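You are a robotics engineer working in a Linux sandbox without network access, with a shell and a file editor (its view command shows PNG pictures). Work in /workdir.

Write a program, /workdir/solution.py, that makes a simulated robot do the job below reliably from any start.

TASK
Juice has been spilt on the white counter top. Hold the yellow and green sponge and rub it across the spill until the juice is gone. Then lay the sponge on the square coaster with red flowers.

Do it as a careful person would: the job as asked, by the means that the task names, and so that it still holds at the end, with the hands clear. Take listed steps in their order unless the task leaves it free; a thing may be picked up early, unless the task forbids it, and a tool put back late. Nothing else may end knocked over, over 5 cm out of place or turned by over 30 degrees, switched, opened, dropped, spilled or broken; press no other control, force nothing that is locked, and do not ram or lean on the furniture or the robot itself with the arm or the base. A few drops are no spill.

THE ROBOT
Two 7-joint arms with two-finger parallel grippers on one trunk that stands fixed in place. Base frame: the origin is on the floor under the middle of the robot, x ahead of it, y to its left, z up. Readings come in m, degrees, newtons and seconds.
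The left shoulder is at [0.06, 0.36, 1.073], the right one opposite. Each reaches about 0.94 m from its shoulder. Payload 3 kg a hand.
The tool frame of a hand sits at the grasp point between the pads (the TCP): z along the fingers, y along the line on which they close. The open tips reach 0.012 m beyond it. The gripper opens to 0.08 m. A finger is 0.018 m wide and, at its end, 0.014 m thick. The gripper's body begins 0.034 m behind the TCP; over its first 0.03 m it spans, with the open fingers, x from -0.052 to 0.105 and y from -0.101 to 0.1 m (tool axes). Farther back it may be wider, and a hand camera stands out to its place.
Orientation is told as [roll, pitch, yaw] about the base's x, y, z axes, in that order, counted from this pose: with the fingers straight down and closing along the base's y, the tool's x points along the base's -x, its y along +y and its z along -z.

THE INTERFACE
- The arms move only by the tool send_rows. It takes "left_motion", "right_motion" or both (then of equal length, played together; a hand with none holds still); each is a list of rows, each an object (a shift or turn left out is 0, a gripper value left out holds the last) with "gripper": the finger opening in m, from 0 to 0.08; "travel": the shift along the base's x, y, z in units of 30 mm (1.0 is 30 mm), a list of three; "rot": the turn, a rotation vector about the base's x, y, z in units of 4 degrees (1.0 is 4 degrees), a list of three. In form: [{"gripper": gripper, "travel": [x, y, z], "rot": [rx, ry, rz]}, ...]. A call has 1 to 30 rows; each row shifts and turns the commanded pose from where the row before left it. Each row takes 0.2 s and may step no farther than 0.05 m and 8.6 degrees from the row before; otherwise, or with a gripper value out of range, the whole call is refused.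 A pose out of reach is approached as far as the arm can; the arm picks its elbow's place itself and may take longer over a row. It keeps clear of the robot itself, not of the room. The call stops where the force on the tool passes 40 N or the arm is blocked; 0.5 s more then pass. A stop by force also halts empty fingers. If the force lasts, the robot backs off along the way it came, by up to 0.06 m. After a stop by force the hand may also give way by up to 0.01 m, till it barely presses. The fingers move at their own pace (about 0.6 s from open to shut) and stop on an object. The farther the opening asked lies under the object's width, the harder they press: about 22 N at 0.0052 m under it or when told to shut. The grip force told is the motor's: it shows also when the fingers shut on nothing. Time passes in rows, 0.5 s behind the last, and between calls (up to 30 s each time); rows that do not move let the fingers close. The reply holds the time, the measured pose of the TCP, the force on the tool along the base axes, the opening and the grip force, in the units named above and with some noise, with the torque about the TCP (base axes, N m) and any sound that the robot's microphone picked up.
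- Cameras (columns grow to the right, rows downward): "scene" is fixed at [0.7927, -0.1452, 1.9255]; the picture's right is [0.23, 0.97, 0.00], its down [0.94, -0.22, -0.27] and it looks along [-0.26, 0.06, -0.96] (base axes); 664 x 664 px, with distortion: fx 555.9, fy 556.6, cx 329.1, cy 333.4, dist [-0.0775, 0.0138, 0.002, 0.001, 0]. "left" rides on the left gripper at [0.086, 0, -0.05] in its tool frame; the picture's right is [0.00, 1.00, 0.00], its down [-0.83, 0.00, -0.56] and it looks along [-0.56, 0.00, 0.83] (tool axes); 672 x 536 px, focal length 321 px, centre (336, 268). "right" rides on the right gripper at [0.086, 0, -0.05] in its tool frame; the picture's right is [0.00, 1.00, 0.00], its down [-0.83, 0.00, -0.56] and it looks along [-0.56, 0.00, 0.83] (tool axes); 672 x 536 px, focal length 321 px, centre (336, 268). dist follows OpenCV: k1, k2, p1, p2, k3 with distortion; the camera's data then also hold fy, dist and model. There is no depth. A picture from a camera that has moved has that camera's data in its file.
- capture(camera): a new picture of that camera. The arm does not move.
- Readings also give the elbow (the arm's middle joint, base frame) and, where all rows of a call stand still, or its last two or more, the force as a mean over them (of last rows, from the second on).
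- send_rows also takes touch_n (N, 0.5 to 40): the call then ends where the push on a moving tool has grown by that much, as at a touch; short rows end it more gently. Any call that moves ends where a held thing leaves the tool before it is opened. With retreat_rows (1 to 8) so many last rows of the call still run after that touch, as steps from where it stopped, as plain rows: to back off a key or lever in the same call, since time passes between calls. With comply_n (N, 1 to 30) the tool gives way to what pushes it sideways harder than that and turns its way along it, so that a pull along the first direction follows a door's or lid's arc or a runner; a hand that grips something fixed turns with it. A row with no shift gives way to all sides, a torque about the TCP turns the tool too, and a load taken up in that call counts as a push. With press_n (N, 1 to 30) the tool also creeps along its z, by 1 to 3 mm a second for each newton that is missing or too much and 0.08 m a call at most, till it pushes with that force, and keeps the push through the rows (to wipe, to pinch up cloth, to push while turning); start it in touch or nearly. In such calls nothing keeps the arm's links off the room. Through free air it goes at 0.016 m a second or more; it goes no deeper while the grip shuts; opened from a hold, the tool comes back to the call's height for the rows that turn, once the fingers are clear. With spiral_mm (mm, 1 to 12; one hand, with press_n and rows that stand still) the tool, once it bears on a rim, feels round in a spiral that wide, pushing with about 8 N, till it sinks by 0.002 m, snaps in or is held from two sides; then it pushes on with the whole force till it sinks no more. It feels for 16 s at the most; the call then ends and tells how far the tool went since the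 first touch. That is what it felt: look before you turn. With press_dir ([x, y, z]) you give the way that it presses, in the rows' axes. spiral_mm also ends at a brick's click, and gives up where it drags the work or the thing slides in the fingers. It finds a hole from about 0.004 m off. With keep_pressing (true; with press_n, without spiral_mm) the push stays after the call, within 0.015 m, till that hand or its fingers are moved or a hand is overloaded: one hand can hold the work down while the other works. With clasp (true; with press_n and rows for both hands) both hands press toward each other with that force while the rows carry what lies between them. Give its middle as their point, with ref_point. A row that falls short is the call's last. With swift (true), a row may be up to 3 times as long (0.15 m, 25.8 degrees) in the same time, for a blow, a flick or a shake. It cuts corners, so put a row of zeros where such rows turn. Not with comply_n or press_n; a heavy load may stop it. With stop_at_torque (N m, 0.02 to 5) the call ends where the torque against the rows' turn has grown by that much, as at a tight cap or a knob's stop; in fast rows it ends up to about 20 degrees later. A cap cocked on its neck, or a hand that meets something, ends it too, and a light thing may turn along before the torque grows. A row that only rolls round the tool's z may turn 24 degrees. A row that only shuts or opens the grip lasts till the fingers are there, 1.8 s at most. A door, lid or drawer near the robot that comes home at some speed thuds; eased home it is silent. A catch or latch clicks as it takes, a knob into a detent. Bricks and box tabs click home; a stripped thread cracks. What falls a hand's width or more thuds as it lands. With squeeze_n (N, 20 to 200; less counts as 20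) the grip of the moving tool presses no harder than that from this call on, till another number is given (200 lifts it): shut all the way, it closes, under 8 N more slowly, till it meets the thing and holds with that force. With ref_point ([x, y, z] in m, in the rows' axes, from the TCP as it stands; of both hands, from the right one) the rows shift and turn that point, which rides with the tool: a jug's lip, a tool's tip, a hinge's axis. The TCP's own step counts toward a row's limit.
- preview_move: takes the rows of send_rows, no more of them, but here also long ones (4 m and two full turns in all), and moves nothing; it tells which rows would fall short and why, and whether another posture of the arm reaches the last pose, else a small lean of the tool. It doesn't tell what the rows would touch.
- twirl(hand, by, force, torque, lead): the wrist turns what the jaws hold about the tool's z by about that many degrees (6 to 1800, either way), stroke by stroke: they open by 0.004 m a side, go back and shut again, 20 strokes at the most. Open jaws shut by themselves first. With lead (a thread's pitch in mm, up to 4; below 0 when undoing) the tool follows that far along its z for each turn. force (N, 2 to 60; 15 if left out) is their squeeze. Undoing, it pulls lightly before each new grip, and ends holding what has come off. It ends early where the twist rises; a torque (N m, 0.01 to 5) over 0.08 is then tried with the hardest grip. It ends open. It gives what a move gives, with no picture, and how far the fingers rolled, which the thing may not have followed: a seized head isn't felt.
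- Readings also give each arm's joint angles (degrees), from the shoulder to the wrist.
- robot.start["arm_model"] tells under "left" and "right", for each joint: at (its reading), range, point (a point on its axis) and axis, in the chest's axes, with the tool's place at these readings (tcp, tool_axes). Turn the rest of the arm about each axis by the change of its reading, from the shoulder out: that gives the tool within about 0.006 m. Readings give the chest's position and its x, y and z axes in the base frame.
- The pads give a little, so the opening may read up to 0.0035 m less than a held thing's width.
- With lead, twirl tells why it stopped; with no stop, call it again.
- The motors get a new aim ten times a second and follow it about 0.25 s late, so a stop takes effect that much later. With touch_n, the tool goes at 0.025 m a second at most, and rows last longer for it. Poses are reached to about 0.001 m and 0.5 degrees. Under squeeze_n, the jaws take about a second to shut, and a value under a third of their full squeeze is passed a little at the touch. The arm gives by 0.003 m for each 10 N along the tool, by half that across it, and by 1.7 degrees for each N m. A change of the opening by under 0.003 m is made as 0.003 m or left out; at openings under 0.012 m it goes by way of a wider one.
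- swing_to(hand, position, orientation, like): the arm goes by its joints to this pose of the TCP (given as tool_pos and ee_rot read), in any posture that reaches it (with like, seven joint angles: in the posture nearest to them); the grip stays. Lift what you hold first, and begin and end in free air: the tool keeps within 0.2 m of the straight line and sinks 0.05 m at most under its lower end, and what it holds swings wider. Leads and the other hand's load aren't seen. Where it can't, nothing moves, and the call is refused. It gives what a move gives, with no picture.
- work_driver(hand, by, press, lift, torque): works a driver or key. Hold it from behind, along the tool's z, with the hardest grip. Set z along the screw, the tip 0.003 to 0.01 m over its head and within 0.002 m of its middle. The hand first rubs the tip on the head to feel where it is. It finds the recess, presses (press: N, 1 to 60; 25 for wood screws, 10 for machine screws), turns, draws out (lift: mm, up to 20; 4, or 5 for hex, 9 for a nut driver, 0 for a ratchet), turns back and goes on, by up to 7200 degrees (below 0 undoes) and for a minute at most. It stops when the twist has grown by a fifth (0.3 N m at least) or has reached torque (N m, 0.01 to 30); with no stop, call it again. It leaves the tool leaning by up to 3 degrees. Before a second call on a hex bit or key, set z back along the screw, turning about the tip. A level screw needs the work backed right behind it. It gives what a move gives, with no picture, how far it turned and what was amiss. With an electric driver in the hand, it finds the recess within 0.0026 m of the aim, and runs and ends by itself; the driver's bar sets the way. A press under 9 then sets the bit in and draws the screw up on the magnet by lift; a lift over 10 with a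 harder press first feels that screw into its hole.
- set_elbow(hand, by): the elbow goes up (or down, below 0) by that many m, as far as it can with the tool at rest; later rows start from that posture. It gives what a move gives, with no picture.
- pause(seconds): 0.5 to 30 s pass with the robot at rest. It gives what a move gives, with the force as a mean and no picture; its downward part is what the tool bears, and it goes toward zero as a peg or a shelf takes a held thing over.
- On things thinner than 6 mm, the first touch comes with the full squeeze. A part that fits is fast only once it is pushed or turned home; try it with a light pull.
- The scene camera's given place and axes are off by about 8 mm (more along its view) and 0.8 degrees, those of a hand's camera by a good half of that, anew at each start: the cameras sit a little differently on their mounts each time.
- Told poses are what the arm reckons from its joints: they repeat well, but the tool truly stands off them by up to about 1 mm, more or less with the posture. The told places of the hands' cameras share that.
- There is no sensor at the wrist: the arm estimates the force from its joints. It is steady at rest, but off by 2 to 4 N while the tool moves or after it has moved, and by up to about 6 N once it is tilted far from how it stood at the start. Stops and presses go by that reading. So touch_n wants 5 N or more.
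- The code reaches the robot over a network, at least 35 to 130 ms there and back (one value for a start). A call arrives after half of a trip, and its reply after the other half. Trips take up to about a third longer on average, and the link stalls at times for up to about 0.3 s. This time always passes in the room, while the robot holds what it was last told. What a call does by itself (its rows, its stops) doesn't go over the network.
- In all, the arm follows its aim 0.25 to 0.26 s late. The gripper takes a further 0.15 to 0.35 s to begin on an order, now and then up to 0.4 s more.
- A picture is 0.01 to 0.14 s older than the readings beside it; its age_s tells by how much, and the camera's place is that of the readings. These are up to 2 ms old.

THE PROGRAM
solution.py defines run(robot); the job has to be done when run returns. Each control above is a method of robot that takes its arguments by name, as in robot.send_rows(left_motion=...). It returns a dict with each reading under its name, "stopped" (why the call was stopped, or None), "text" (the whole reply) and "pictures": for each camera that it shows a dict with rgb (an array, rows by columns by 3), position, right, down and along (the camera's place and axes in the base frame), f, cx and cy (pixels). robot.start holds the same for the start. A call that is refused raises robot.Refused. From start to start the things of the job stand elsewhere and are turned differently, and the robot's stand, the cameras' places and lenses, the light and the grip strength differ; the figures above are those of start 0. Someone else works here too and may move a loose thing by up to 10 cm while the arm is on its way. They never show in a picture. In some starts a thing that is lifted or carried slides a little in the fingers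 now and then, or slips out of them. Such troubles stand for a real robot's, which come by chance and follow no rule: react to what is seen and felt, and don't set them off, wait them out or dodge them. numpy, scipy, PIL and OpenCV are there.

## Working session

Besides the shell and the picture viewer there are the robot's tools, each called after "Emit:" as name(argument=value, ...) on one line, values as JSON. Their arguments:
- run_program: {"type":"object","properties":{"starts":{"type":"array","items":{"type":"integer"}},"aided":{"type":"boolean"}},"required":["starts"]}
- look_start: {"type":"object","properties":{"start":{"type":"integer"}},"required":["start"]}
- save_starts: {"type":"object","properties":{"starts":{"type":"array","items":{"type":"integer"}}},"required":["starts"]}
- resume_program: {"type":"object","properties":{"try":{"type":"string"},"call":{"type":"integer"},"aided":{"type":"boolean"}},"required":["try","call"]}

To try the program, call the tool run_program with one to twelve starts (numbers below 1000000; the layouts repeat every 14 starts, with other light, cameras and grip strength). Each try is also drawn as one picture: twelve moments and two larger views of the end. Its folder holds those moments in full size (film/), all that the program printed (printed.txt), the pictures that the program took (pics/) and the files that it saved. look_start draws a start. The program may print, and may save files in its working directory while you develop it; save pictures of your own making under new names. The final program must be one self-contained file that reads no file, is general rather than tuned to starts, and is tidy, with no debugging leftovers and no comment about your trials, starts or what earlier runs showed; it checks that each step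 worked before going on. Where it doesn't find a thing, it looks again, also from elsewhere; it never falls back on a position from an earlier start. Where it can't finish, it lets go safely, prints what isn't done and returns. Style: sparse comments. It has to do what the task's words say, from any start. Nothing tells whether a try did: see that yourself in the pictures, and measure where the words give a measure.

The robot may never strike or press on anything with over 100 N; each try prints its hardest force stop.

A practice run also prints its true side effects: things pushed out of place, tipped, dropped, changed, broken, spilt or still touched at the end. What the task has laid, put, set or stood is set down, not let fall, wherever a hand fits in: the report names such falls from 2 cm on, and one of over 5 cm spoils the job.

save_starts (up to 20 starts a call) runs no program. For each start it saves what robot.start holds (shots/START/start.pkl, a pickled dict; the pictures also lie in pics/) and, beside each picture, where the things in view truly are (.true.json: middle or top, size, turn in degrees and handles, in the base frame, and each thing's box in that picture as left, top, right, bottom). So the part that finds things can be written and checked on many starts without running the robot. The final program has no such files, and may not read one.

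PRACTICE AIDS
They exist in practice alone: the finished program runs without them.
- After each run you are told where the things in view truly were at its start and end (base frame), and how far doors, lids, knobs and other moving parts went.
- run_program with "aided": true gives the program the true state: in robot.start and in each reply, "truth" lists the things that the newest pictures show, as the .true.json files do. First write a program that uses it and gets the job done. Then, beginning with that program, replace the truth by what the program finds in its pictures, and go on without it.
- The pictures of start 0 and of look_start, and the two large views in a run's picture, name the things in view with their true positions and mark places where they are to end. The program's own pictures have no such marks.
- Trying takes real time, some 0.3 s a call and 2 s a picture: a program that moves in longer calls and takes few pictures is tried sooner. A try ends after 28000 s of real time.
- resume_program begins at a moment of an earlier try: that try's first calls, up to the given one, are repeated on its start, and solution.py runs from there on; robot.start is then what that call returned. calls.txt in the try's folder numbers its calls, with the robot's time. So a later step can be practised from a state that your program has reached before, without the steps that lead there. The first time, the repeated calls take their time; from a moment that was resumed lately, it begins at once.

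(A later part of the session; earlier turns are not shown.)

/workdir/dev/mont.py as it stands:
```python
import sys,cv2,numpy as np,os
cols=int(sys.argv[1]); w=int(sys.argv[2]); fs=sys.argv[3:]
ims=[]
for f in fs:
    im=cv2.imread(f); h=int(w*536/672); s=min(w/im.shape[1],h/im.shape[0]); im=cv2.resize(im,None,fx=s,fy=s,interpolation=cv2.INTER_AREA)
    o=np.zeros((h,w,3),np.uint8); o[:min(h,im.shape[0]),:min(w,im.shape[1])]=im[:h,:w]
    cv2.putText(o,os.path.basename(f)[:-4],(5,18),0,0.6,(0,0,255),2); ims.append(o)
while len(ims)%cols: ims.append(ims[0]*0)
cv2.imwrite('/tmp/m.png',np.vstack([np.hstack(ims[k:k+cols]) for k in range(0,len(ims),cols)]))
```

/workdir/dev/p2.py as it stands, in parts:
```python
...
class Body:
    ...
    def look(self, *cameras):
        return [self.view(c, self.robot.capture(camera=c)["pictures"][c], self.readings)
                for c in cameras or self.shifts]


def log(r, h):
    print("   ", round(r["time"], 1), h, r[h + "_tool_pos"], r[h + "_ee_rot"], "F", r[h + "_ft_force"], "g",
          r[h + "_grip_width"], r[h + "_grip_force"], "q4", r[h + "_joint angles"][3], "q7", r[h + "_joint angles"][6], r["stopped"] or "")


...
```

```bash
cd /workdir; cat dev/p2.py
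```

```text
# ---------------------------------------------------------------- the robot

class Setback(Exception):
    """A step did not work out; the job goes on from a fresh look."""


class Body:
    """Checked moves and calibrated pictures."""

    def __init__(self, robot):
        self.robot, self.readings = robot, robot.start
        self.aim = {hand: read_pose(robot.start, hand) for hand in SIDE}
        self.shifts = {camera: [] for camera in ("scene", *SIDE)}

    def pose(self, hand):
        pose = read_pose(self.readings, hand)
        pose[5] = self.aim[hand][5] + wrap(pose[5] - self.aim[hand][5])
        return pose

    def send(self, hand, rows, **options):
        try:
            self.readings = self.robot.send_rows(**{hand + "_motion": rows}, **options)
        except self.robot.Refused as refusal:
            raise Setback(f"a move was refused: {refusal}")
        log(self.readings, hand)
        return self.readings["stopped"]

    def off_aim(self, hand, slack):
        error = self.pose(hand) - self.aim[hand]
        return np.linalg.norm(error[:3]) > slack or np.abs(error[3:]).max() > 3

    def move(self, hand, *waypoints, step=0.04, slack=0.005, **options):
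        for _ in range(2):
            poses = between([self.aim[hand], *waypoints], step, 8)
            for first in range(0, len(poses) - 1, 30):
                part = poses[first:first + 31]
                stopped = self.send(hand, rows_along(part), **options)
                if stopped:
                    yaws = part[np.argmin(np.linalg.norm(part[:, :3] - self.pose(hand)[:3], axis=1)), 5]
                    self.aim[hand][5] = (part[0, 5] + yaws + part[-1, 5]) / 3
                    self.aim[hand] = self.pose(hand)
                    raise Setback(stopped)
                self.aim[hand] = part[-1].copy()
            if not self.off_aim(hand, slack):
                return
            self.aim[hand], waypoints = self.pose(hand), waypoints[-1:]
        raise Setback(f"the {hand} hand did not get to its place")

    def can_follow(self, hand, waypoints):
        rows = rows_along(between([self.aim[hand], *waypoints], 0.25, 45))
        try:
            text = self.robot.preview_move(**{hand + "_motion": rows[:30]})["text"]
            if "fall short" in text: print("  preview:", text[:200])
            return "fall short" not in text
        except self.robot.Refused:
            return False

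    def set_fingers(self, hand, opening):
        self.send(hand, [{"gripper": opening}] + [{}] * 3)

    def holds(self, hand):
        return self.readings[hand + "_grip_force"] > 2 and 0.02 < self.readings[hand + "_grip_width"] < 0.066

    def lift_force(self, hand):
        self.send(hand, [{}] * 3)
        return self.readings[hand + "_ft_force"][2]

    def view(self, camera, picture, readings):
        shifts = self.shifts[camera]
        view = View(camera, picture, readings, np.median(shifts, 0) if shifts else None)
        if camera in SIDE and len(shifts) < 5 and readings[camera + "_grip_width"] > OPEN - 0.001:
            shift = view.mount_error()
            if shift is not None:
                shifts.append(shift)
                print("  mount", camera, np.round(shift * 1000, 1))
                view = View(camera, picture, readings, np.median(shifts, 0))
        return view

    def look(self, *cameras):
        return [self.view(c, self.robot.capture(camera=c)["pictures"][c], self.readings)
                for c in cameras or self.shifts]


def log(r, h):
    print("   ", round(r["time"], 1), h, r[h + "_tool_pos"], r[h + "_ee_rot"], "F", r[h + "_ft_force"], "g",
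          r[h + "_grip_width"], r[h + "_grip_force"], "q4", r[h + "_joint angles"][3], "q7", r[h + "_joint angles"][6], r["stopped"] or "")


# ---------------------------------------------------------------- the job

class Job(Body):
    def __init__(self, robot):
        super().__init__(robot)
        self.hand = "right"
        self.grip = None
        self.top, self.top_measured = None, False
        self.room = self.spill = self.wet = self.coaster = None
        self.survey_views = []
        self.passes = 0
        self.laid = False

    # ---- getting about

    def travel(self, goal, then=()):
        """Go to a pose by the clearest of a few routes, if the arm can go on from there."""
        start = self.aim[self.hand]
        inward = np.r_[shoulder(self.hand)[:2] - (start[:2] + goal[:2]) / 2, 0, 0, 0, 0]
        inward /= np.linalg.norm(inward)
        middle = (start + goal) / 2
        routes = [[goal], [np.r_[start[:3], goal[3:]], goal], [np.r_[goal[:3], start[3:]], goal]]
        for way in (middle + 0.05 * inward, middle + 0.12 * inward):
            if not self.grip:
                routes.append([raised(way, 0.1), goal])
            elif self.room.bare_round(way[None, :2])[0] > 0.06:
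                routes.append([way, goal])
        costs = [self.room.strain(self.hand, between([start, *route], 0.02, 8)).sum()
                 + 3 * (len(route) - 1) for route in routes]
        for index in np.argsort(costs)[:3]:
            if self.can_follow(self.hand, [*routes[index], *then]):
                self.move(self.hand, *routes[index], step=0.03 if self.grip else 0.045)
                if self.grip:
                    self.check_hold()
                return True
        return False

    def park(self, hand):
        if np.abs(self.aim[hand] - parking(hand)).max() < 0.02:
            return
        rise = np.clip(1.17 - self.aim[hand][2], 0.01, 0.15)
        self.move(hand, drawn_back(self.aim[hand], rise), parking(hand), step=0.045, slack=0.01)

    def use(self, hand):
        if hand != self.hand:
            self.park(self.hand)
            self.hand = hand

    def look_down_on(self, place, distance=0.27):
        """Bring the working hand's camera over a place; its view, or None."""
        poses = np.array([[0, 0, 0, 0, pitch, yaw] for pitch in (0, 25) for yaw in all_yaws(self.hand, 15)])
        camera = np.array([0.086, 0, -0.05]) + distance * np.array([-0.45, 0, 0.89])
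        poses[:, :3] = np.r_[place[:2], self.top] - tool_axes(poses) @ camera
        costs = self.room.strain(self.hand, poses) + np.abs(poses[:, 5] - self.aim[self.hand][5]) / 60
        for index in np.argsort(costs)[:3]:
            if costs[index] < BARRED and self.travel(poses[index]):
                return self.look(self.hand)[0]
        return None

    def search(self):
        """Fresh sets of views: from where the hands are, from the parking places, from over the counter."""
        yield self.look()
        for hand in SIDE:
            self.park(hand)
        yield self.look()
        for hand, x, y in (("right", 0.85, -0.3), ("right", 0.65, -0.1), ("right", 0.8, 0.05),
                           ("right", 0.45, 0.1), ("left", 0.7, 0.15)):
            self.use(hand)
            view = self.look_down_on((x, y), 0.42)
            if view:
                yield [view, *self.look("scene")]

    # ---- finding things

    def survey(self):
        first = [self.view(c, p, self.robot.start) for c, p in self.robot.start["pictures"].items()]
        for hand in SIDE:
            self.park(hand)
        views = self.look()
        self.top = counter_height(first) if counter_height(views) is None else counter_height(views)
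        self.room = Room(self.top or 0.9)
        if self.top is None:
            self.top = self.room.top
            for views in self.search():
                if counter_height(views):
                    self.top = counter_height(views)
                    break
            else:
                raise Setback("the sponge is nowhere to be seen")
        self.survey_views = first + views
        if not self.locate_spill():
            for views in self.search():
                self.survey_views += views
                if self.locate_spill():
                    break
            else:
                raise Setback("no spill is to be seen")
        self.align_scene()
        self.room = Room(self.top)
        self.room.update(self.survey_views)
        if not self.update_coaster(self.survey_views[::-1]):
            any(self.update_coaster(views) for views in self.search())
        self.wet = self.spill
        print("survey", self.top, self.spill.mean(0), len(self.spill), self.coaster)

    def locate_spill(self):
        found = [(view.sigma([*spill.mean(0), self.top]), spill) for view in self.survey_views
                 if (spill := see_spill(view, self.top)) is not None]
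        if found:
            whole = 0.85 * np.median([len(spill) for _, spill in found])
            self.spill = min((f for f in found if len(f[1]) >= whole), key=lambda f: f[0])[1]
        return bool(found)

    def align_scene(self):
        """Shift the scene camera so that it sees the spill where the hand cameras do."""
        spills = [(view, spill) for view in self.survey_views
                  if (spill := see_spill(view, self.top)) is not None]
        if any(view.camera in SIDE for view, _ in spills):
            self.shifts["scene"] = [view.axes @ np.r_[self.spill.mean(0) - spill.mean(0), 0]
                                    for view, spill in spills if view.camera == "scene"]
        self.survey_views = [self.view(*view.shot) for view in self.survey_views]

    def update_coaster(self, views):
        found = [see_coaster(view, self.top) for view in views]
        near = combine(found) or self.coaster
        if near:
            found = [f or see_coaster(view, self.top, near.centre) for f, view in zip(found, views)]
        print("  coaster", [(v.camera, f and np.round(f.centre, 3).tolist(), f and round(f.sigma, 4), np.round(v.dbg, 2).tolist()) for f, v in zip(found, views)])
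        seen = combine(found)
        if seen and self.coaster and np.linalg.norm(seen.centre - self.coaster.centre) < 2.5 * seen.sigma:
            seen = combine([seen, self.coaster._replace(sigma=1.3 * self.coaster.sigma)])
        self.coaster = seen or self.coaster
        return seen is not None

    def find_sponge(self):
        for views in self.search():
            sponge = combine([see_sponge(view, self.top) for view in views])
            if sponge:
                return sponge
        raise Setback("the sponge is nowhere to be seen")

    def sponge_from_close(self):
        view = self.look(self.hand)[0]
        if not self.top_measured:
            sponge = see_sponge(view, None)
            if sponge and abs(sponge.centre[2] - self.top) < 0.04 and view.position[2] - self.top < 0.26:
                self.top, self.top_measured = sponge.centre[2], True
                self.survey_views = [self.view(*v.shot) for v in self.survey_views]
                self.locate_spill()
                self.wet = self.spill
                print("top", self.top, self.spill.mean(0))
        sponge = see_sponge(view, self.top)
        print("  close", sponge, see_sponge(view, None))
        return sponge

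    # ---- choosing poses

    def wipe_options(self, grip):
        """Costs, and the poses of the strokes, for each yaw."""
        options = []
        for yaw in all_yaws(grip.hand, 10):
            places = strokes(self.wet, yaw)
            poses = grip_pose(grip, places, yaw, self.top)
            cost = self.room.strain(grip.hand, poses).max()
            if self.coaster:
                swept = sponge_points([0, 0, 0], yaw)[None, :, :2] + places[:, None]
                gap = coaster_distance(swept, self.coaster.centre, self.coaster.yaw).min()
                cost += min(max(0.012 - gap, 0) / 0.01, 3) ** 2
            options.append((cost, poses))
        return options

    def lay_options(self, grip, place, z, square_to=None):
        yaws = all_yaws(grip.hand, 5)
        inward = shoulder(grip.hand)[:2] - place
        options = []
        for short in (0, 0.006):
            poses = grip_pose(grip, place + short * inward / np.linalg.norm(inward), yaws, z)
            costs = self.room.strain(grip.hand, poses) + 300 * short
            if square_to is not None:
                costs += (wrap(yaws - square_to, 90) / 35) ** 2
            options += zip(costs, poses)
        return options

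    def coaster_options(self, grip):
        return self.lay_options(grip, self.coaster.centre, self.top + COASTER_THICK, self.coaster.yaw)

    def ranked(self, options):
        """The best few options that are not barred, with a liking for small turns."""
        yaw = self.aim[self.hand][5]
        options = sorted(options, key=lambda o: o[0] + abs(np.ravel(o[1])[5] - yaw) / 90)
        return [poses for cost, poses in options if cost < BARRED][:12:3]

    def grasp_options(self, sponge):
        """Grips and grasp poses, best first, counting the steps that the grip has to serve."""
        options = []
        for hand in SIDE:
            for lean in LEANS:
                grip = Grip(hand, *lean)
                later = abs(grip.pitch) / 25 + 0.5 * (grip.pitch > 0) + (hand != self.hand)
                if self.wet is not None:
                    later += min(min(cost for cost, _ in self.wipe_options(grip)), 30)
                if self.coaster:
                    cost = min(cost for cost, _ in self.coaster_options(grip))
                    later += min(cost, 12 if self.wet is not None else 50)
                for skew in (0, -9, 9):
                    yaws = wrap(sponge.yaw, 180) + skew + np.array([-360, -180, 0, 180, 360])
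                    poses = grip_pose(grip, sponge.centre, yaws, sponge.centre[2])
                    costs = self.room.strain(hand, poses) + abs(skew) / 6
                    turns = np.abs(poses[:, 4:] - self.aim[hand][4:]).sum(1)
                    options += [(cost + later + min(turn, 15) / 15, grip, pose)
                                for cost, turn, pose in zip(costs, turns, poses) if cost < BARRED]
        options.sort(key=lambda o: o[0])
        print("  options", [(round(c, 1), g.hand, g.pitch, round(p[5])) for c, g, p in options[:4]])
        return [option[1:] for option in options]

    # ---- the steps

    def resting(self, sponge):
        """The sponge with the height of what it lies on."""
        on_coaster = self.coaster and coaster_distance(sponge.centre, *self.coaster[:2]) < 0
        return sponge._replace(centre=np.r_[sponge.centre[:2], self.top + COASTER_THICK * bool(on_coaster)])

    def pick_up(self):
        sponge, close = self.find_sponge(), False
        for _ in range(10):
            sponge = self.resting(sponge)
            options = self.grasp_options(sponge) if sponge.lie == "flat" else []
            if close and options and options[0][0].hand == self.hand:
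                grip, pose = options[0]
                offset = self.aim[self.hand] - drawn_back(pose, self.aim[self.hand][2] - pose[2])
                if np.linalg.norm(offset[:2]) < 0.03 and np.abs(offset[3:]).max() < 15:
                    low = self.aim[self.hand][2] - pose[2] < HOVER / 2
                    if low and np.linalg.norm(offset[:2]) < 0.008 and np.abs(offset[3:]).max() < 5:
                        return self.close_on(grip, pose)
                    self.move(self.hand, drawn_back(pose, 0.038), step=0.025)
                    sponge = self.sponge_from_close() or self.back_off_and_find()
                    continue
            self.rise()
            for grip, pose in options[:6]:
                self.use(grip.hand)
                if self.travel(drawn_back(pose, HOVER), [pose]):
                    break
            else:
                self.nudge(sponge)
            sponge = self.sponge_from_close()
            close = sponge is not None
            sponge = sponge or self.find_sponge()
        raise Setback("the hand could not be brought over the sponge")

    def back_off_and_find(self):
        self.rise()
        return self.find_sponge()

    def rise(self):
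        missing = self.top + HOVER + 0.02 - self.aim[self.hand][2]
        if missing > 0.01:
            self.move(self.hand, drawn_back(self.aim[self.hand], missing), step=0.025)

    def close_on(self, grip, pose):
        self.move(self.hand, drawn_back(pose, 0.03), step=0.02)
        self.move(self.hand, pose, step=0.005, touch_n=9)
        self.set_fingers(self.hand, PINCH)
        if not self.holds(self.hand):
            raise Setback("the fingers did not catch the sponge")
        self.grip, self.laid = grip, False
        self.look(self.hand)
        self.move(self.hand, raised(pose, CARRY), step=0.012)
        self.check_hold()

    def check_hold(self):
        if not self.holds(self.hand):
            raise Setback("the sponge slipped out")
        self.look(self.hand)

    def nudge(self, sponge):
        raise Setback("the sponge is out of reach")

    def wipe(self):
        for poses in self.ranked(self.wipe_options(self.grip)):
            if self.travel(raised(poses[0], CARRY), poses):
                break
        else:
            raise Setback("the spill is out of reach with this grip")
        self.move(self.hand, raised(poses[0], 0.006), step=0.01)
        free = self.lift_force(self.hand)
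        for depth in (PRESS, PRESS + 0.0015, PRESS + 0.003):
            self.move(self.hand, raised(poses[0], -depth), step=0.004, slack=0.008)
            if self.lift_force(self.hand) - free > 3:
                break
        there = raised(poses, -depth)
        self.move(self.hand, *there[1:], *there[-2::-1], step=0.015, slack=0.008)
        self.move(self.hand, raised(poses[0], CARRY), step=0.012)
        self.passes += 1
        self.check_hold()

    def stand_aside(self):
        """Carry the sponge off the spill, over bare counter."""
        yaw = self.aim[self.hand][5]
        inward = shoulder(self.hand)[:2] - self.spill.mean(0)
        ways = heading(np.arange(0, 360, 15))
        places = self.spill.mean(0) + ways * (np.ptp(self.spill, axis=0).max() / 2 + 0.10)
        poses = grip_pose(self.grip, places, yaw, self.top + CARRY)
        costs = (self.room.strain(self.hand, poses) - 2 * ways @ inward
                 + 200 * np.maximum(0.06 - self.room.bare_round(places), 0))
        self.travel(poses[np.argmin(costs)])

    def judge_spill(self, views):
        """Note what is still wet. Returns whether a view showed the whole place."""
        seen = [see_residue(view, self.spill, self.coaster, self.top) for view in views]
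        print("  residue", [(v.camera, len(w), round(s, 2)) for v, (w, s) in zip(views, seen)])
        left = [wet for wet, shown in seen if len(wet) >= 12 and shown > 0.3]
        self.wet = np.vstack(left) if left else None
        return any(shown > 0.95 for _, shown in seen)

    def set_down(self, pose):
        self.move(self.hand, raised(pose, 0.008), step=0.01)
        self.move(self.hand, raised(pose, -0.001), step=0.004, slack=0.007)
        held = self.holds(self.hand)
        self.grip = None
        self.set_fingers(self.hand, OPEN)
        self.rise()
        if not held:
            raise Setback("the sponge slipped out")

    def lay(self):
        for _ in range(8):
            if self.coaster is None:
                raise Setback("the coaster is nowhere to be seen")
            here = self.aim[self.hand]
            for pose in self.ranked(self.coaster_options(self.grip)):
                way = pose[:2] - here[:2]
                distance = np.linalg.norm(way)
                if distance < 0.012 and abs(pose[5] - here[5]) < 11:
                    self.move(self.hand, raised(pose, CARRY - COASTER_THICK), step=0.01)
                    self.set_down(pose)
                    return True
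                goal = raised(pose, CARRY - COASTER_THICK)
                if distance > 0.13:
                    goal[:2] -= 0.085 * way / distance
                if self.travel(goal, [pose]):
                    break
            else:
                return self.change_grip()
            self.update_coaster(self.look())
        raise Setback("the sponge could not be brought over the coaster")

    def change_grip(self):
        """Set the sponge down on the wiped place, to take it anew."""
        for pose in self.ranked(self.lay_options(self.grip, self.spill.mean(0), self.top)):
            if self.travel(raised(pose, CARRY), [pose]):
                self.set_down(pose)
                return False
        raise Setback("the coaster is out of reach with this grip")

    def check_laid(self):
        views = self.look()
        own = next(view for view in views if view.camera == self.hand)
        sponge = see_sponge(own, self.top + COASTER_THICK)
        if not self.update_coaster(views) or sponge is None:
            raise Setback("the sponge is not seen on the coaster")
        miss = np.linalg.norm(sponge.centre[:2] - self.coaster.centre)
        print("laid", sponge, self.coaster, miss)
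        if miss > 0.015 or sponge.lie != "flat":
            raise Setback(f"the sponge lies {miss:.3f} m off the coaster's middle")
        self.laid = True

    def let_go(self):
        """Leave the working hand open and above the counter, with the sponge set down."""
        if self.grip and self.holds(self.hand):
            self.set_down(np.r_[self.aim[self.hand][:2], grip_pose(self.grip, (0, 0), 0, self.top)[2],
                                self.aim[self.hand][3:]])
        self.grip = None
        self.set_fingers(self.hand, OPEN)
        if self.top:
            self.rise()

    def advance(self):
        """Do the next open step. Returns whether the whole job is done."""
        if self.spill is None:
            self.survey()
        elif self.laid and self.wet is None:
            view = self.look_down_on(self.spill.mean(0))
            if not (view and self.judge_spill([view])) and self.wet is None:
                any(self.judge_spill(views) or self.wet is not None for views in self.search())
            return self.wet is None
        elif not self.grip:
            self.pick_up()
        elif self.wet is not None:
            self.wipe()
            self.stand_aside()
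            views = self.look()
            self.update_coaster(views)
            self.judge_spill(views)
        elif self.lay():
            self.check_laid()
        return False


def run(robot):
    job = Job(robot)
    done, trouble = False, False
    for _ in range(24):
        try:
            if trouble:
                trouble = False
                job.let_go()
            done = job.advance()
        except Setback as setback:
            print("Setback:", setback)
            trouble = True
        if done:
            break
    try:
        if not done:
            job.let_go()
        job.park(job.hand)
    except Setback as setback:
        print("Could not clear the hand:", setback)
    print("Done." if done else "Not done.")
```

```bash
cd /workdir; ls runs/006_start6 runs/006_start6/film; ls runs/006_start6/pics | head -80; sed -n 1,40p runs/006_start6/calls.txt | cut -c1-220
```

```text
runs/006_start6:
calls.txt
film
film.png
pics
printed.txt
solution.py

runs/006_start6/film:
00_0s.png
01_5s.png
02_27s.png
03_40s.png
04_52s.png
05_69s.png
06_81s.png
07_92s.png
08_112s.png
09_117s.png
10_131s.png
11_142s.png
000_left.json
000_left.png
000_right.json
000_right.png
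000_scene.json
000_scene.png
004_scene.json
004_scene.png
005_right.json
005_right.png
006_left.json
006_left.png
007_scene.json
007_scene.png
008_right.json
008_right.png
009_left.json
009_left.png
013_right.json
013_right.png
015_right.json
015_right.png
020_right.json
020_right.png
029_scene.json
029_scene.png
030_right.json
030_right.png
031_left.json
031_left.png
034_right.json
034_right.png
037_right.json
037_right.png
042_right.json
042_right.png
044_right.json
044_right.png
047_right.json
047_right.png
064_scene.json
064_scene.png
065_right.json
065_right.png
066_left.json
066_left.png
069_right.json
069_right.png
072_right.json
072_right.png
077_right.json
077_right.png
079_right.json
079_right.png
082_right.json
082_right.png
092_right.json
092_right.png
096_right.json
096_right.png
097_scene.json
097_scene.png
098_right.json
098_right.png
099_left.json
099_left.png
102_right.json
102_right.png
103_scene.json
103_scene.png
104_right.json
104_right.png
105_left.json
105_left.png
108_right.json
108_right.png
109_scene.json
109_scene.png
110_right.json
110_right.png
1 2.7 s send_rows
2 5.1 s send_rows
3 5.1 s capture
4 5.3 s capture
5 5.5 s capture
6 13.2 s capture
7 13.4 s capture
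8 13.6 s capture
9 16.1 s preview_move
10 20.6 s send_rows
11 20.6 s capture
12 24.9 s send_rows
13 25.0 s capture
14 27.4 s send_rows
15 29.3 s send_rows
16 31.1 s send_rows
17 31.1 s capture
18 32.3 s send_rows
19 33.5 s send_rows
20 34.6 s send_rows
21 36.8 s send_rows
22 38.5 s send_rows
23 39.9 s send_rows
24 39.9 s capture
25 40.1 s capture
26 40.2 s capture
27 42.6 s preview_move
28 43.3 s send_rows
29 43.4 s capture
30 46.0 s send_rows
31 46.1 s capture
32 48.3 s send_rows
33 50.2 s send_rows
34 52.0 s send_rows
35 52.0 s capture
36 53.3 s send_rows
37 53.4 s capture
38 53.5 s preview_move
39 56.9 s send_rows
40 57.0 s capture
```

View /workdir/runs/006_start6/film.png

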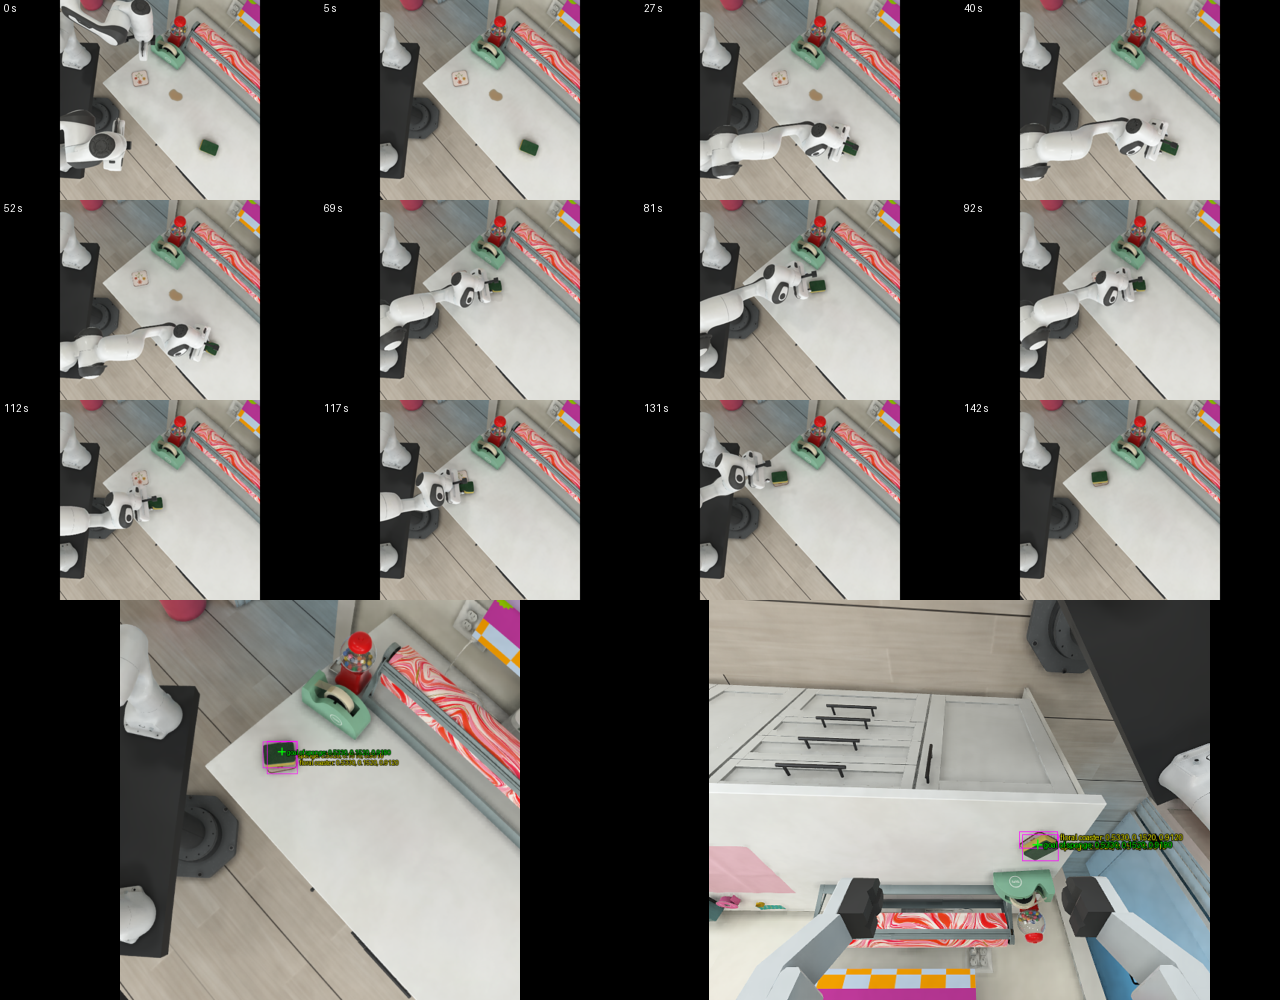

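```bash
cd /workdir; P=runs/006_start6/pics; python3 dev/mont.py 4 400 $P/015_right.png $P/020_right.png $P/030_right.png $P/042_right.png $P/044_right.png $P/047_right.png $P/065_right.png $P/077_right.png $P/079_right.png $P/092_right.png $P/096_right.png $P/108_right.png
```

```text
(no output)
```

View /tmp/m.png

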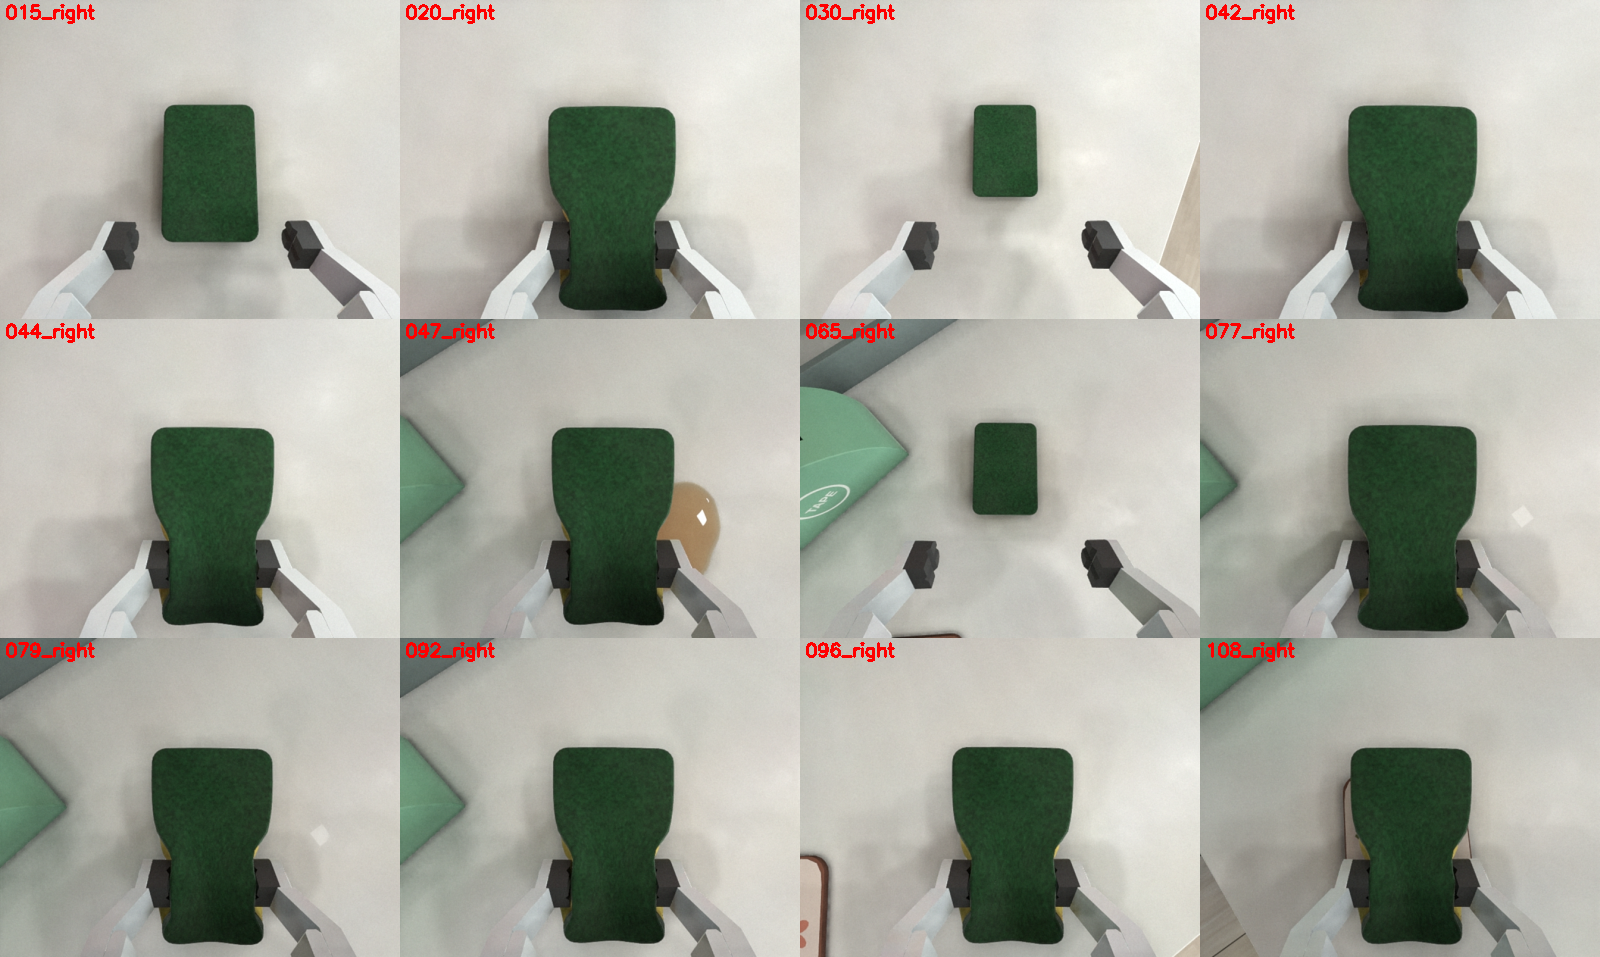

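```bash
cd /workdir/dev; cat build.sh; python3 - <<'EOF'
import re
s=open('p2.py').read()
s=s.replace('''            if "fall short" in text: print("  preview:", text[:200])\n''','''            dbg("  preview:", text[:160]) if "fall short" in text else None\n''')
s=s.replace('        log(self.readings, hand)\n','        dbg_log(self.readings, hand)\n')
for key in ['"  mount"','"survey"','"  coaster"','"top"','"  close"','"  options"','"  residue"','"laid"']:
    s=s.replace('print('+key,'dbg('+key)
i=s.index('def log(r, h):'); j=s.index('# ---------------------------------------------------------------- the job')
s=s[:i]+s[j:]
s=s.replace('''            print("Setback:", setback)\n''','''            print("Setback:", setback)\n            dbg("Setback:", setback)\n''')
s=s.replace('''                if stopped:
                    yaws''','''                if stopped:
                    dbg(self.readings["text"][:600], self.look(hand) and "")
                    yaws''')
open('p2.py','w').write(s)
open('dbg.py','w').write('''

def dbg(*words):
    np.set_printoptions(precision=4, suppress=True, legacy="1.25")
    with open("debug.txt", "a") as f:
        print(*words, file=f)


def dbg_log(r, h):
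    dbg("   ", round(r["time"], 1), h, r[h + "_tool_pos"], r[h + "_ee_rot"], "F", r[h + "_ft_force"], "g",
        r[h + "_grip_width"], r[h + "_grip_force"], "q4", r[h + "_joint angles"][3], "q7", r[h + "_joint angles"][6], r["stopped"] or "")
''')
open('build.sh','w').write('''#!/bin/sh
cd /workdir/dev
if [ "$1" = final ]; then
  cat p1.py p2.py | grep -v -E '^\\s*(dbg|view\\.dbg)' > ../solution.py
else
  cat p1.py p2.py dbg.py > ../solution.py
fi
python3 -c "import ast;ast.parse(open('/workdir/solution.py').read())"
''')
EOF
sh build.sh; grep -n "print(" ../solution.py; python3 -c "import numpy; print(numpy.__version__)"
```

```text
cd /workdir/dev; cat p1.py p2.py > ../solution.py; python3 -m pyflakes ../solution.py 2>/dev/null; python3 -c "import ast;ast.parse(open('../solution.py').read())"
1016:            print("Setback:", setback)
1026:        print("Could not clear the hand:", setback)
1027:    print("Done." if done else "Not done.")
1033:        print(*words, file=f)
2.3.5
```

Emit:
run_program(starts=[0,4,10,11,12,13])

```text
start 0: the program ran to its end; ended at 1299 s after 1413 calls; force stops 0; side effects: none; picture: runs/007_start0/film.png
truly, at the start (base frame, m): sponge middle [0.839, -0.344, 0.926]; floral coaster middle [0.46, 0.136, 0.912], turned 33.0 degrees; tape end middle [0.624, 0.383, 1.016], its own corners [[0.662, 0.371, 1.032], [0.601, 0.416, 1.003], [0.586, 0.396, 1.003], [0.647, 0.351, 1.032]], 100% lying open; tape hub middle [0.674, 0.346, 0.989], turned 54.0 degrees; tape roll middle [0.674, 0.346, 0.988], turned 54.0 degrees; tape dispenser middle [0.668, 0.35, 0.961], turned -36.0 degrees; gumball middle [0.702, 0.446, 1.022], turned -45.0 degrees; gumball middle [0.716, 0.439, 1.021], turned -45.0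 degrees; gumball middle [0.693, 0.457, 1.021], turned -45.0 degrees; gumball middle [0.732, 0.434, 1.028], turned -45.0 degrees; gumball machine lid middle [0.724, 0.475, 1.107], turned -123.0 degrees; gumball middle [0.708, 0.455, 1.011], turned -45.0 degrees; gumball middle [0.73, 0.45, 1.031], turned -45.0 degrees; gumball middle [0.721, 0.449, 1.011], turned -45.0 degrees; gumball middle [0.698, 0.467, 1.011], turned -45.0 degrees; gumball middle [0.734, 0.444, 1.017], turned -45.0 degrees
truly, at the end (base frame, m): sponge middle [0.839, -0.344, 0.926]; floral coaster middle [0.46, 0.136, 0.912], turned 33.0 degrees; tape end middle [0.624, 0.383, 1.016], its own corners [[0.662, 0.371, 1.032], [0.601, 0.416, 1.003], [0.586, 0.396, 1.003], [0.647, 0.351, 1.032]], 100% lying open; gumball machine lid middle [0.724, 0.475, 1.107], turned -123.0 degrees
truly, parts that move: top left unit drawer slides from 0 (shut) to 475 (open) mm: 0 at the start, 0 to 0 on the way, 0 at the end; second left unit drawer slides from 0 (shut) to 475 (open) mm: 0 at the start, 0 to 0 on the way, 0 at the end
Setback: the hand could not be brought over the sponge
Setback: the hand could not be brought over the sponge
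Setback: the hand could not be brought over the sponge
Setback: the hand could not be brought over the sponge
Setback: the hand could not be brought over the sponge
Setback: the hand could not be brought over the sponge
Setback: the hand could not be brought over the sponge
Setback: the hand could not be brought over the sponge
Setback: the hand could not be brought over the sponge
Setback: the hand could not be brought over the sponge
Setback: the hand could not be brought over the sponge
Setback: the hand could not be brought over the sponge
Setback: the hand could not be brought over the sponge
Setback: the hand could not be brought over the sponge
Setback: the hand could not be brought over the sponge
Setback: the hand could not be brought over the sponge
Setback: the hand could not be brought over the sponge
Setback: the hand could not be brought over the sponge
Setback: the hand could not be brought over the sponge
Setback: the hand could not be brought over the sponge
Setback: the hand could not be brought over the sponge
Setback: the hand could not be brought over the sponge
Setback: the hand could not be brought over the sponge
Not done.

start 4: the program ran to its end; ended at 85 s after 54 calls; force stops 0; side effects: none; picture: runs/007_start4/film.png
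truly, at the start (base frame, m): sponge middle [0.942, -0.206, 0.926]; floral coaster middle [0.537, 0.059, 0.912], turned -130.0 degrees; tape end middle [0.66, 0.348, 1.016], its own corners [[0.697, 0.335, 1.032], [0.636, 0.38, 1.003], [0.621, 0.36, 1.003], [0.683, 0.315, 1.032]], 100% lying open; tape hub middle [0.709, 0.311, 0.989], turned 54.0 degrees; tape roll middle [0.709, 0.311, 0.988], turned 54.0 degrees; tape dispenser middle [0.704, 0.315, 0.961], turned -36.0 degrees; gumball middle [0.738, 0.41, 1.022], turned -45.0 degrees; gumball middle [0.751, 0.404, 1.021], turned -45.0 degrees; gumball middle [0.767, 0.399, 1.028], turned -45.0 degrees; gumball middle [0.728, 0.422, 1.021], turned -45.0 degrees; gumball middle [0.766, 0.414, 1.031], turned -45.0 degrees; gumball middle [0.743, 0.42, 1.011], turned -45.0 degrees; gumball machine lid middle [0.759, 0.439, 1.107], turned -123.0 degrees; gumball middle [0.757, 0.414, 1.011], turned -45.0 degrees; gumball middle [0.77, 0.409, 1.017], turned -45.0 degrees; gumball middle [0.781, 0.407, 1.027], turned -45.0 degrees
truly, at the end (base frame, m): sponge middle [0.538, 0.061, 0.931]; floral coaster middle [0.537, 0.059, 0.912], turned -130.0 degrees
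truly, parts that move: top left unit drawer slides from 0 (shut) to 475 (open) mm: 0 at the start, 0 to 0 on the way, 0 at the end; tear bar turns from 0 (shut) to 35 (open) degrees: -0.5 at the start, -0.5 to -0.5 on the way, -0.5 at the end; second left unit drawer slides from 0 (shut) to 475 (open) mm: 0 at the start, 0 to 0 on the way, 0 at the end
Done.

start 10: the program ran to its end; ended at 90 s after 60 calls; force stops 0; side effects: none; picture: runs/007_start10/film.png
truly, at the start (base frame, m): sponge middle [0.857, 0.023, 0.926]; floral coaster middle [0.517, 0.025, 0.912], turned 127.0 degrees; tape end middle [0.624, 0.312, 1.016], its own corners [[0.662, 0.3, 1.032], [0.601, 0.345, 1.003], [0.586, 0.325, 1.003], [0.647, 0.28, 1.032]], 100% lying open; tape hub middle [0.674, 0.276, 0.989], turned 54.0 degrees; tape roll middle [0.674, 0.276, 0.988], turned 54.0 degrees; gumball machine lid middle [0.724, 0.404, 1.107], turned -123.0 degrees; gumball middle [0.702, 0.375, 1.022], turned -45.0 degrees; tape dispenser middle [0.668, 0.28, 0.961], turned -36.0 degrees; gumball middle [0.693, 0.387, 1.021], turned -45.0 degrees; gumball middle [0.716, 0.369, 1.021], turned -45.0 degrees; gumball middle [0.732, 0.364, 1.028], turned -45.0 degrees; gumball middle [0.73, 0.379, 1.031], turned -45.0 degrees; gumball middle [0.708, 0.385, 1.011], turned -45.0 degrees; gumball middle [0.691, 0.407, 1.02], turned -45.0 degrees; gumball middle [0.703, 0.408, 1.029], turned -45.0 degrees; gumball middle [0.698, 0.397, 1.011], turned -45.0 degrees
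truly, at the end (base frame, m): sponge middle [0.522, 0.023, 0.931]; floral coaster middle [0.517, 0.025, 0.912], turned 127.0 degrees; gumball machine lid middle [0.724, 0.404, 1.107], turned -123.0 degrees; tape end middle [0.624, 0.312, 1.016], its own corners [[0.662, 0.3, 1.032], [0.601, 0.345, 1.003], [0.586, 0.325, 1.003], [0.647, 0.28, 1.032]], 100% lying open
truly, parts that move: tear bar turns from 0 (shut) to 35 (open) degrees: -0.5 at the start, -0.5 to -0.5 on the way, -0.5 at the end
Done.

start 11: the program ran to its end; ended at 83 s after 60 calls; force stops 0; side effects: none; picture: runs/007_start11/film.png
truly, at the start (base frame, m): sponge middle [0.902, -0.302, 0.926]; floral coaster middle [0.503, 0.071, 0.912], turned -85.0 degrees; tape end middle [0.589, 0.277, 1.016], its own corners [[0.627, 0.265, 1.032], [0.565, 0.31, 1.003], [0.551, 0.29, 1.003], [0.612, 0.245, 1.032]], 100% lying open; tape hub middle [0.638, 0.241, 0.989], turned 54.0 degrees; tape roll middle [0.638, 0.241, 0.988], turned 54.0 degrees; tape dispenser middle [0.633, 0.245, 0.961], turned -36.0 degrees; gumball middle [0.697, 0.329, 1.028], turned -45.0 degrees; gumball machine lid middle [0.688, 0.369, 1.107], turned -123.0 degrees; gumball middle [0.681, 0.334, 1.021], turned -45.0 degrees; gumball middle [0.667, 0.34, 1.022], turned -45.0 degrees; gumball middle [0.657, 0.351, 1.021], turned -45.0 degrees; gumball middle [0.695, 0.344, 1.031], turned -45.0 degrees; gumball middle [0.71, 0.336, 1.027], turned -45.0 degrees; gumball middle [0.699, 0.339, 1.017], turned -45.0 degrees; gumball middle [0.686, 0.344, 1.011], turned -45.0 degrees; gumball middle [0.672, 0.35, 1.011], turned -45.0 degrees
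truly, at the end (base frame, m): sponge middle [0.506, 0.063, 0.931]; floral coaster middle [0.503, 0.071, 0.912], turned -85.0 degrees; gumball machine lid middle [0.688, 0.369, 1.107], turned -123.0 degrees; tape end middle [0.589, 0.277, 1.016], its own corners [[0.627, 0.265, 1.032], [0.565, 0.31, 1.003], [0.551, 0.29, 1.003], [0.612, 0.245, 1.032]], 100% lying open; gumball middle [0.652, 0.384, 1.026], turned -45.0 degrees; gumball middle [0.66, 0.396, 1.025], turned -45.0 degrees; gumball middle [0.671, 0.392, 1.035], turned -45.0 degrees; gumball middle [0.656, 0.372, 1.02], turned -45.0 degrees
truly, parts that move: top left unit drawer slides from 0 (shut) to 475 (open) mm: 0 at the start, 0 to 0 on the way, 0 at the end; tear bar turns from 0 (shut) to 35 (open) degrees: -0.4 at the start, -0.4 to -0.4 on the way, -0.4 at the end; second left unit drawer slides from 0 (shut) to 475 (open) mm: 0 at the start, 0 to 0 on the way, 0 at the end; first stirring spring turns from 0 (shut) to 100 (open) degrees: -0 at the start, -0 to -0 on the way, -0 at the end
Done.

start 12: the program ran to its end; ended at 84 s after 60 calls; force stops 0; side effects: none; picture: runs/007_start12/film.png
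truly, at the start (base frame, m): sponge middle [0.926, -0.339, 0.926]; floral coaster middle [0.605, 0.145, 0.912], turned 22.0 degrees; tape end middle [0.66, 0.277, 1.016], its own corners [[0.697, 0.265, 1.032], [0.636, 0.31, 1.003], [0.621, 0.29, 1.003], [0.683, 0.245, 1.032]], 100% lying open; tape hub middle [0.709, 0.24, 0.989], turned 54.0 degrees; tape roll middle [0.709, 0.24, 0.988], turned 54.0 degrees; gumball machine lid middle [0.759, 0.369, 1.107], turned -123.0 degrees; gumball middle [0.728, 0.351, 1.021], turned -45.0 degrees; gumball middle [0.738, 0.34, 1.022], turned -45.0 degrees; gumball middle [0.751, 0.333, 1.021], turned -45.0 degrees; gumball middle [0.727, 0.371, 1.02], turned -45.0 degrees; gumball middle [0.722, 0.384, 1.026], turned -45.0 degrees; gumball middle [0.738, 0.372, 1.029], turned -45.0 degrees; gumball middle [0.767, 0.328, 1.028], turned -45.0 degrees; gumball middle [0.734, 0.361, 1.011], turned -45.0 degrees; gumball middle [0.743, 0.349, 1.011], turned -45.0 degrees; gumball middle [0.766, 0.344, 1.031], turned -45.0 degrees
truly, at the end (base frame, m): sponge middle [0.607, 0.141, 0.931]; floral coaster middle [0.605, 0.145, 0.912], turned 22.0 degrees
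truly, parts that move: top left unit drawer slides from 0 (shut) to 475 (open) mm: 0 at the start, 0 to 0 on the way, 0 at the end; tear bar turns from 0 (shut) to 35 (open) degrees: -0.4 at the start, -0.4 to -0.4 on the way, -0.4 at the end; second left unit drawer slides from 0 (shut) to 475 (open) mm: 0 at the start, 0 to 0 on the way, 0 at the end
Done.

start 13: the program ran to its end; ended at 1407 s after 1175 calls; force stops 0; side effects: none; picture: runs/007_start13/film.png
truly, at the start (base frame, m): sponge middle [0.88, -0.242, 0.926]; floral coaster middle [0.879, 0.08, 0.912], turned 11.0 degrees; tape end middle [0.66, 0.277, 1.016], its own corners [[0.697, 0.265, 1.032], [0.636, 0.31, 1.003], [0.621, 0.29, 1.003], [0.683, 0.245, 1.032]], 100% lying open; tape hub middle [0.709, 0.24, 0.989], turned 54.0 degrees; tape roll middle [0.709, 0.24, 0.988], turned 54.0 degrees; tape dispenser middle [0.704, 0.244, 0.961], turned -36.0 degrees; gumball middle [0.728, 0.351, 1.021], turned -45.0 degrees; gumball middle [0.738, 0.34, 1.022], turned -45.0 degrees; gumball middle [0.751, 0.333, 1.021], turned -45.0 degrees; gumball middle [0.727, 0.371, 1.02], turned -45.0 degrees; gumball machine lid middle [0.759, 0.369, 1.107], turned -123.0 degrees; gumball middle [0.734, 0.361, 1.011], turned -45.0 degrees; gumball middle [0.743, 0.349, 1.011], turned -45.0 degrees; gumball middle [0.722, 0.384, 1.026], turned -45.0 degrees; gumball middle [0.767, 0.328, 1.028], turned -45.0 degrees; gumball middle [0.738, 0.372, 1.029], turned -45.0 degrees
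truly, at the end (base frame, m): sponge middle [0.88, -0.242, 0.926]; floral coaster middle [0.879, 0.08, 0.912], turned 11.0 degrees
truly, parts that move: top left unit drawer slides from 0 (shut) to 475 (open) mm: 0 at the start, 0 to 0 on the way, 0 at the end; tear bar turns from 0 (shut) to 35 (open) degrees: -0.4 at the start, -0.4 to -0.4 on the way, -0.4 at the end
Setback: the hand could not be brought over the sponge
Setback: the hand could not be brought over the sponge
Setback: the hand could not be brought over the sponge
Setback: the hand could not be brought over the sponge
Setback: the hand could not be brought over the sponge
Setback: the hand could not be brought over the sponge
Setback: the hand could not be brought over the sponge
Setback: the hand could not be brought over the sponge
Setback: the hand could not be brought over the sponge
Setback: the hand could not be brought over the sponge
Setback: the hand could not be brought over the sponge
Setback: the hand could not be brought over the sponge
Setback: the hand could not be brought over the sponge
Setback: the hand could not be brought over the sponge
Setback: the hand could not be brought over the sponge
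Setback: the hand could not be brought over the sponge
Setback: the hand could not be brought over the sponge
Setback: the hand could not be brought over the sponge
Setback: the hand could not be brought over the sponge
Setback: the hand could not be brought over the sponge
Setback: the hand could not be brought over the sponge
Setback: the hand could not be brought over the sponge
Setback: the hand could not be brought over the sponge
Not done.
```

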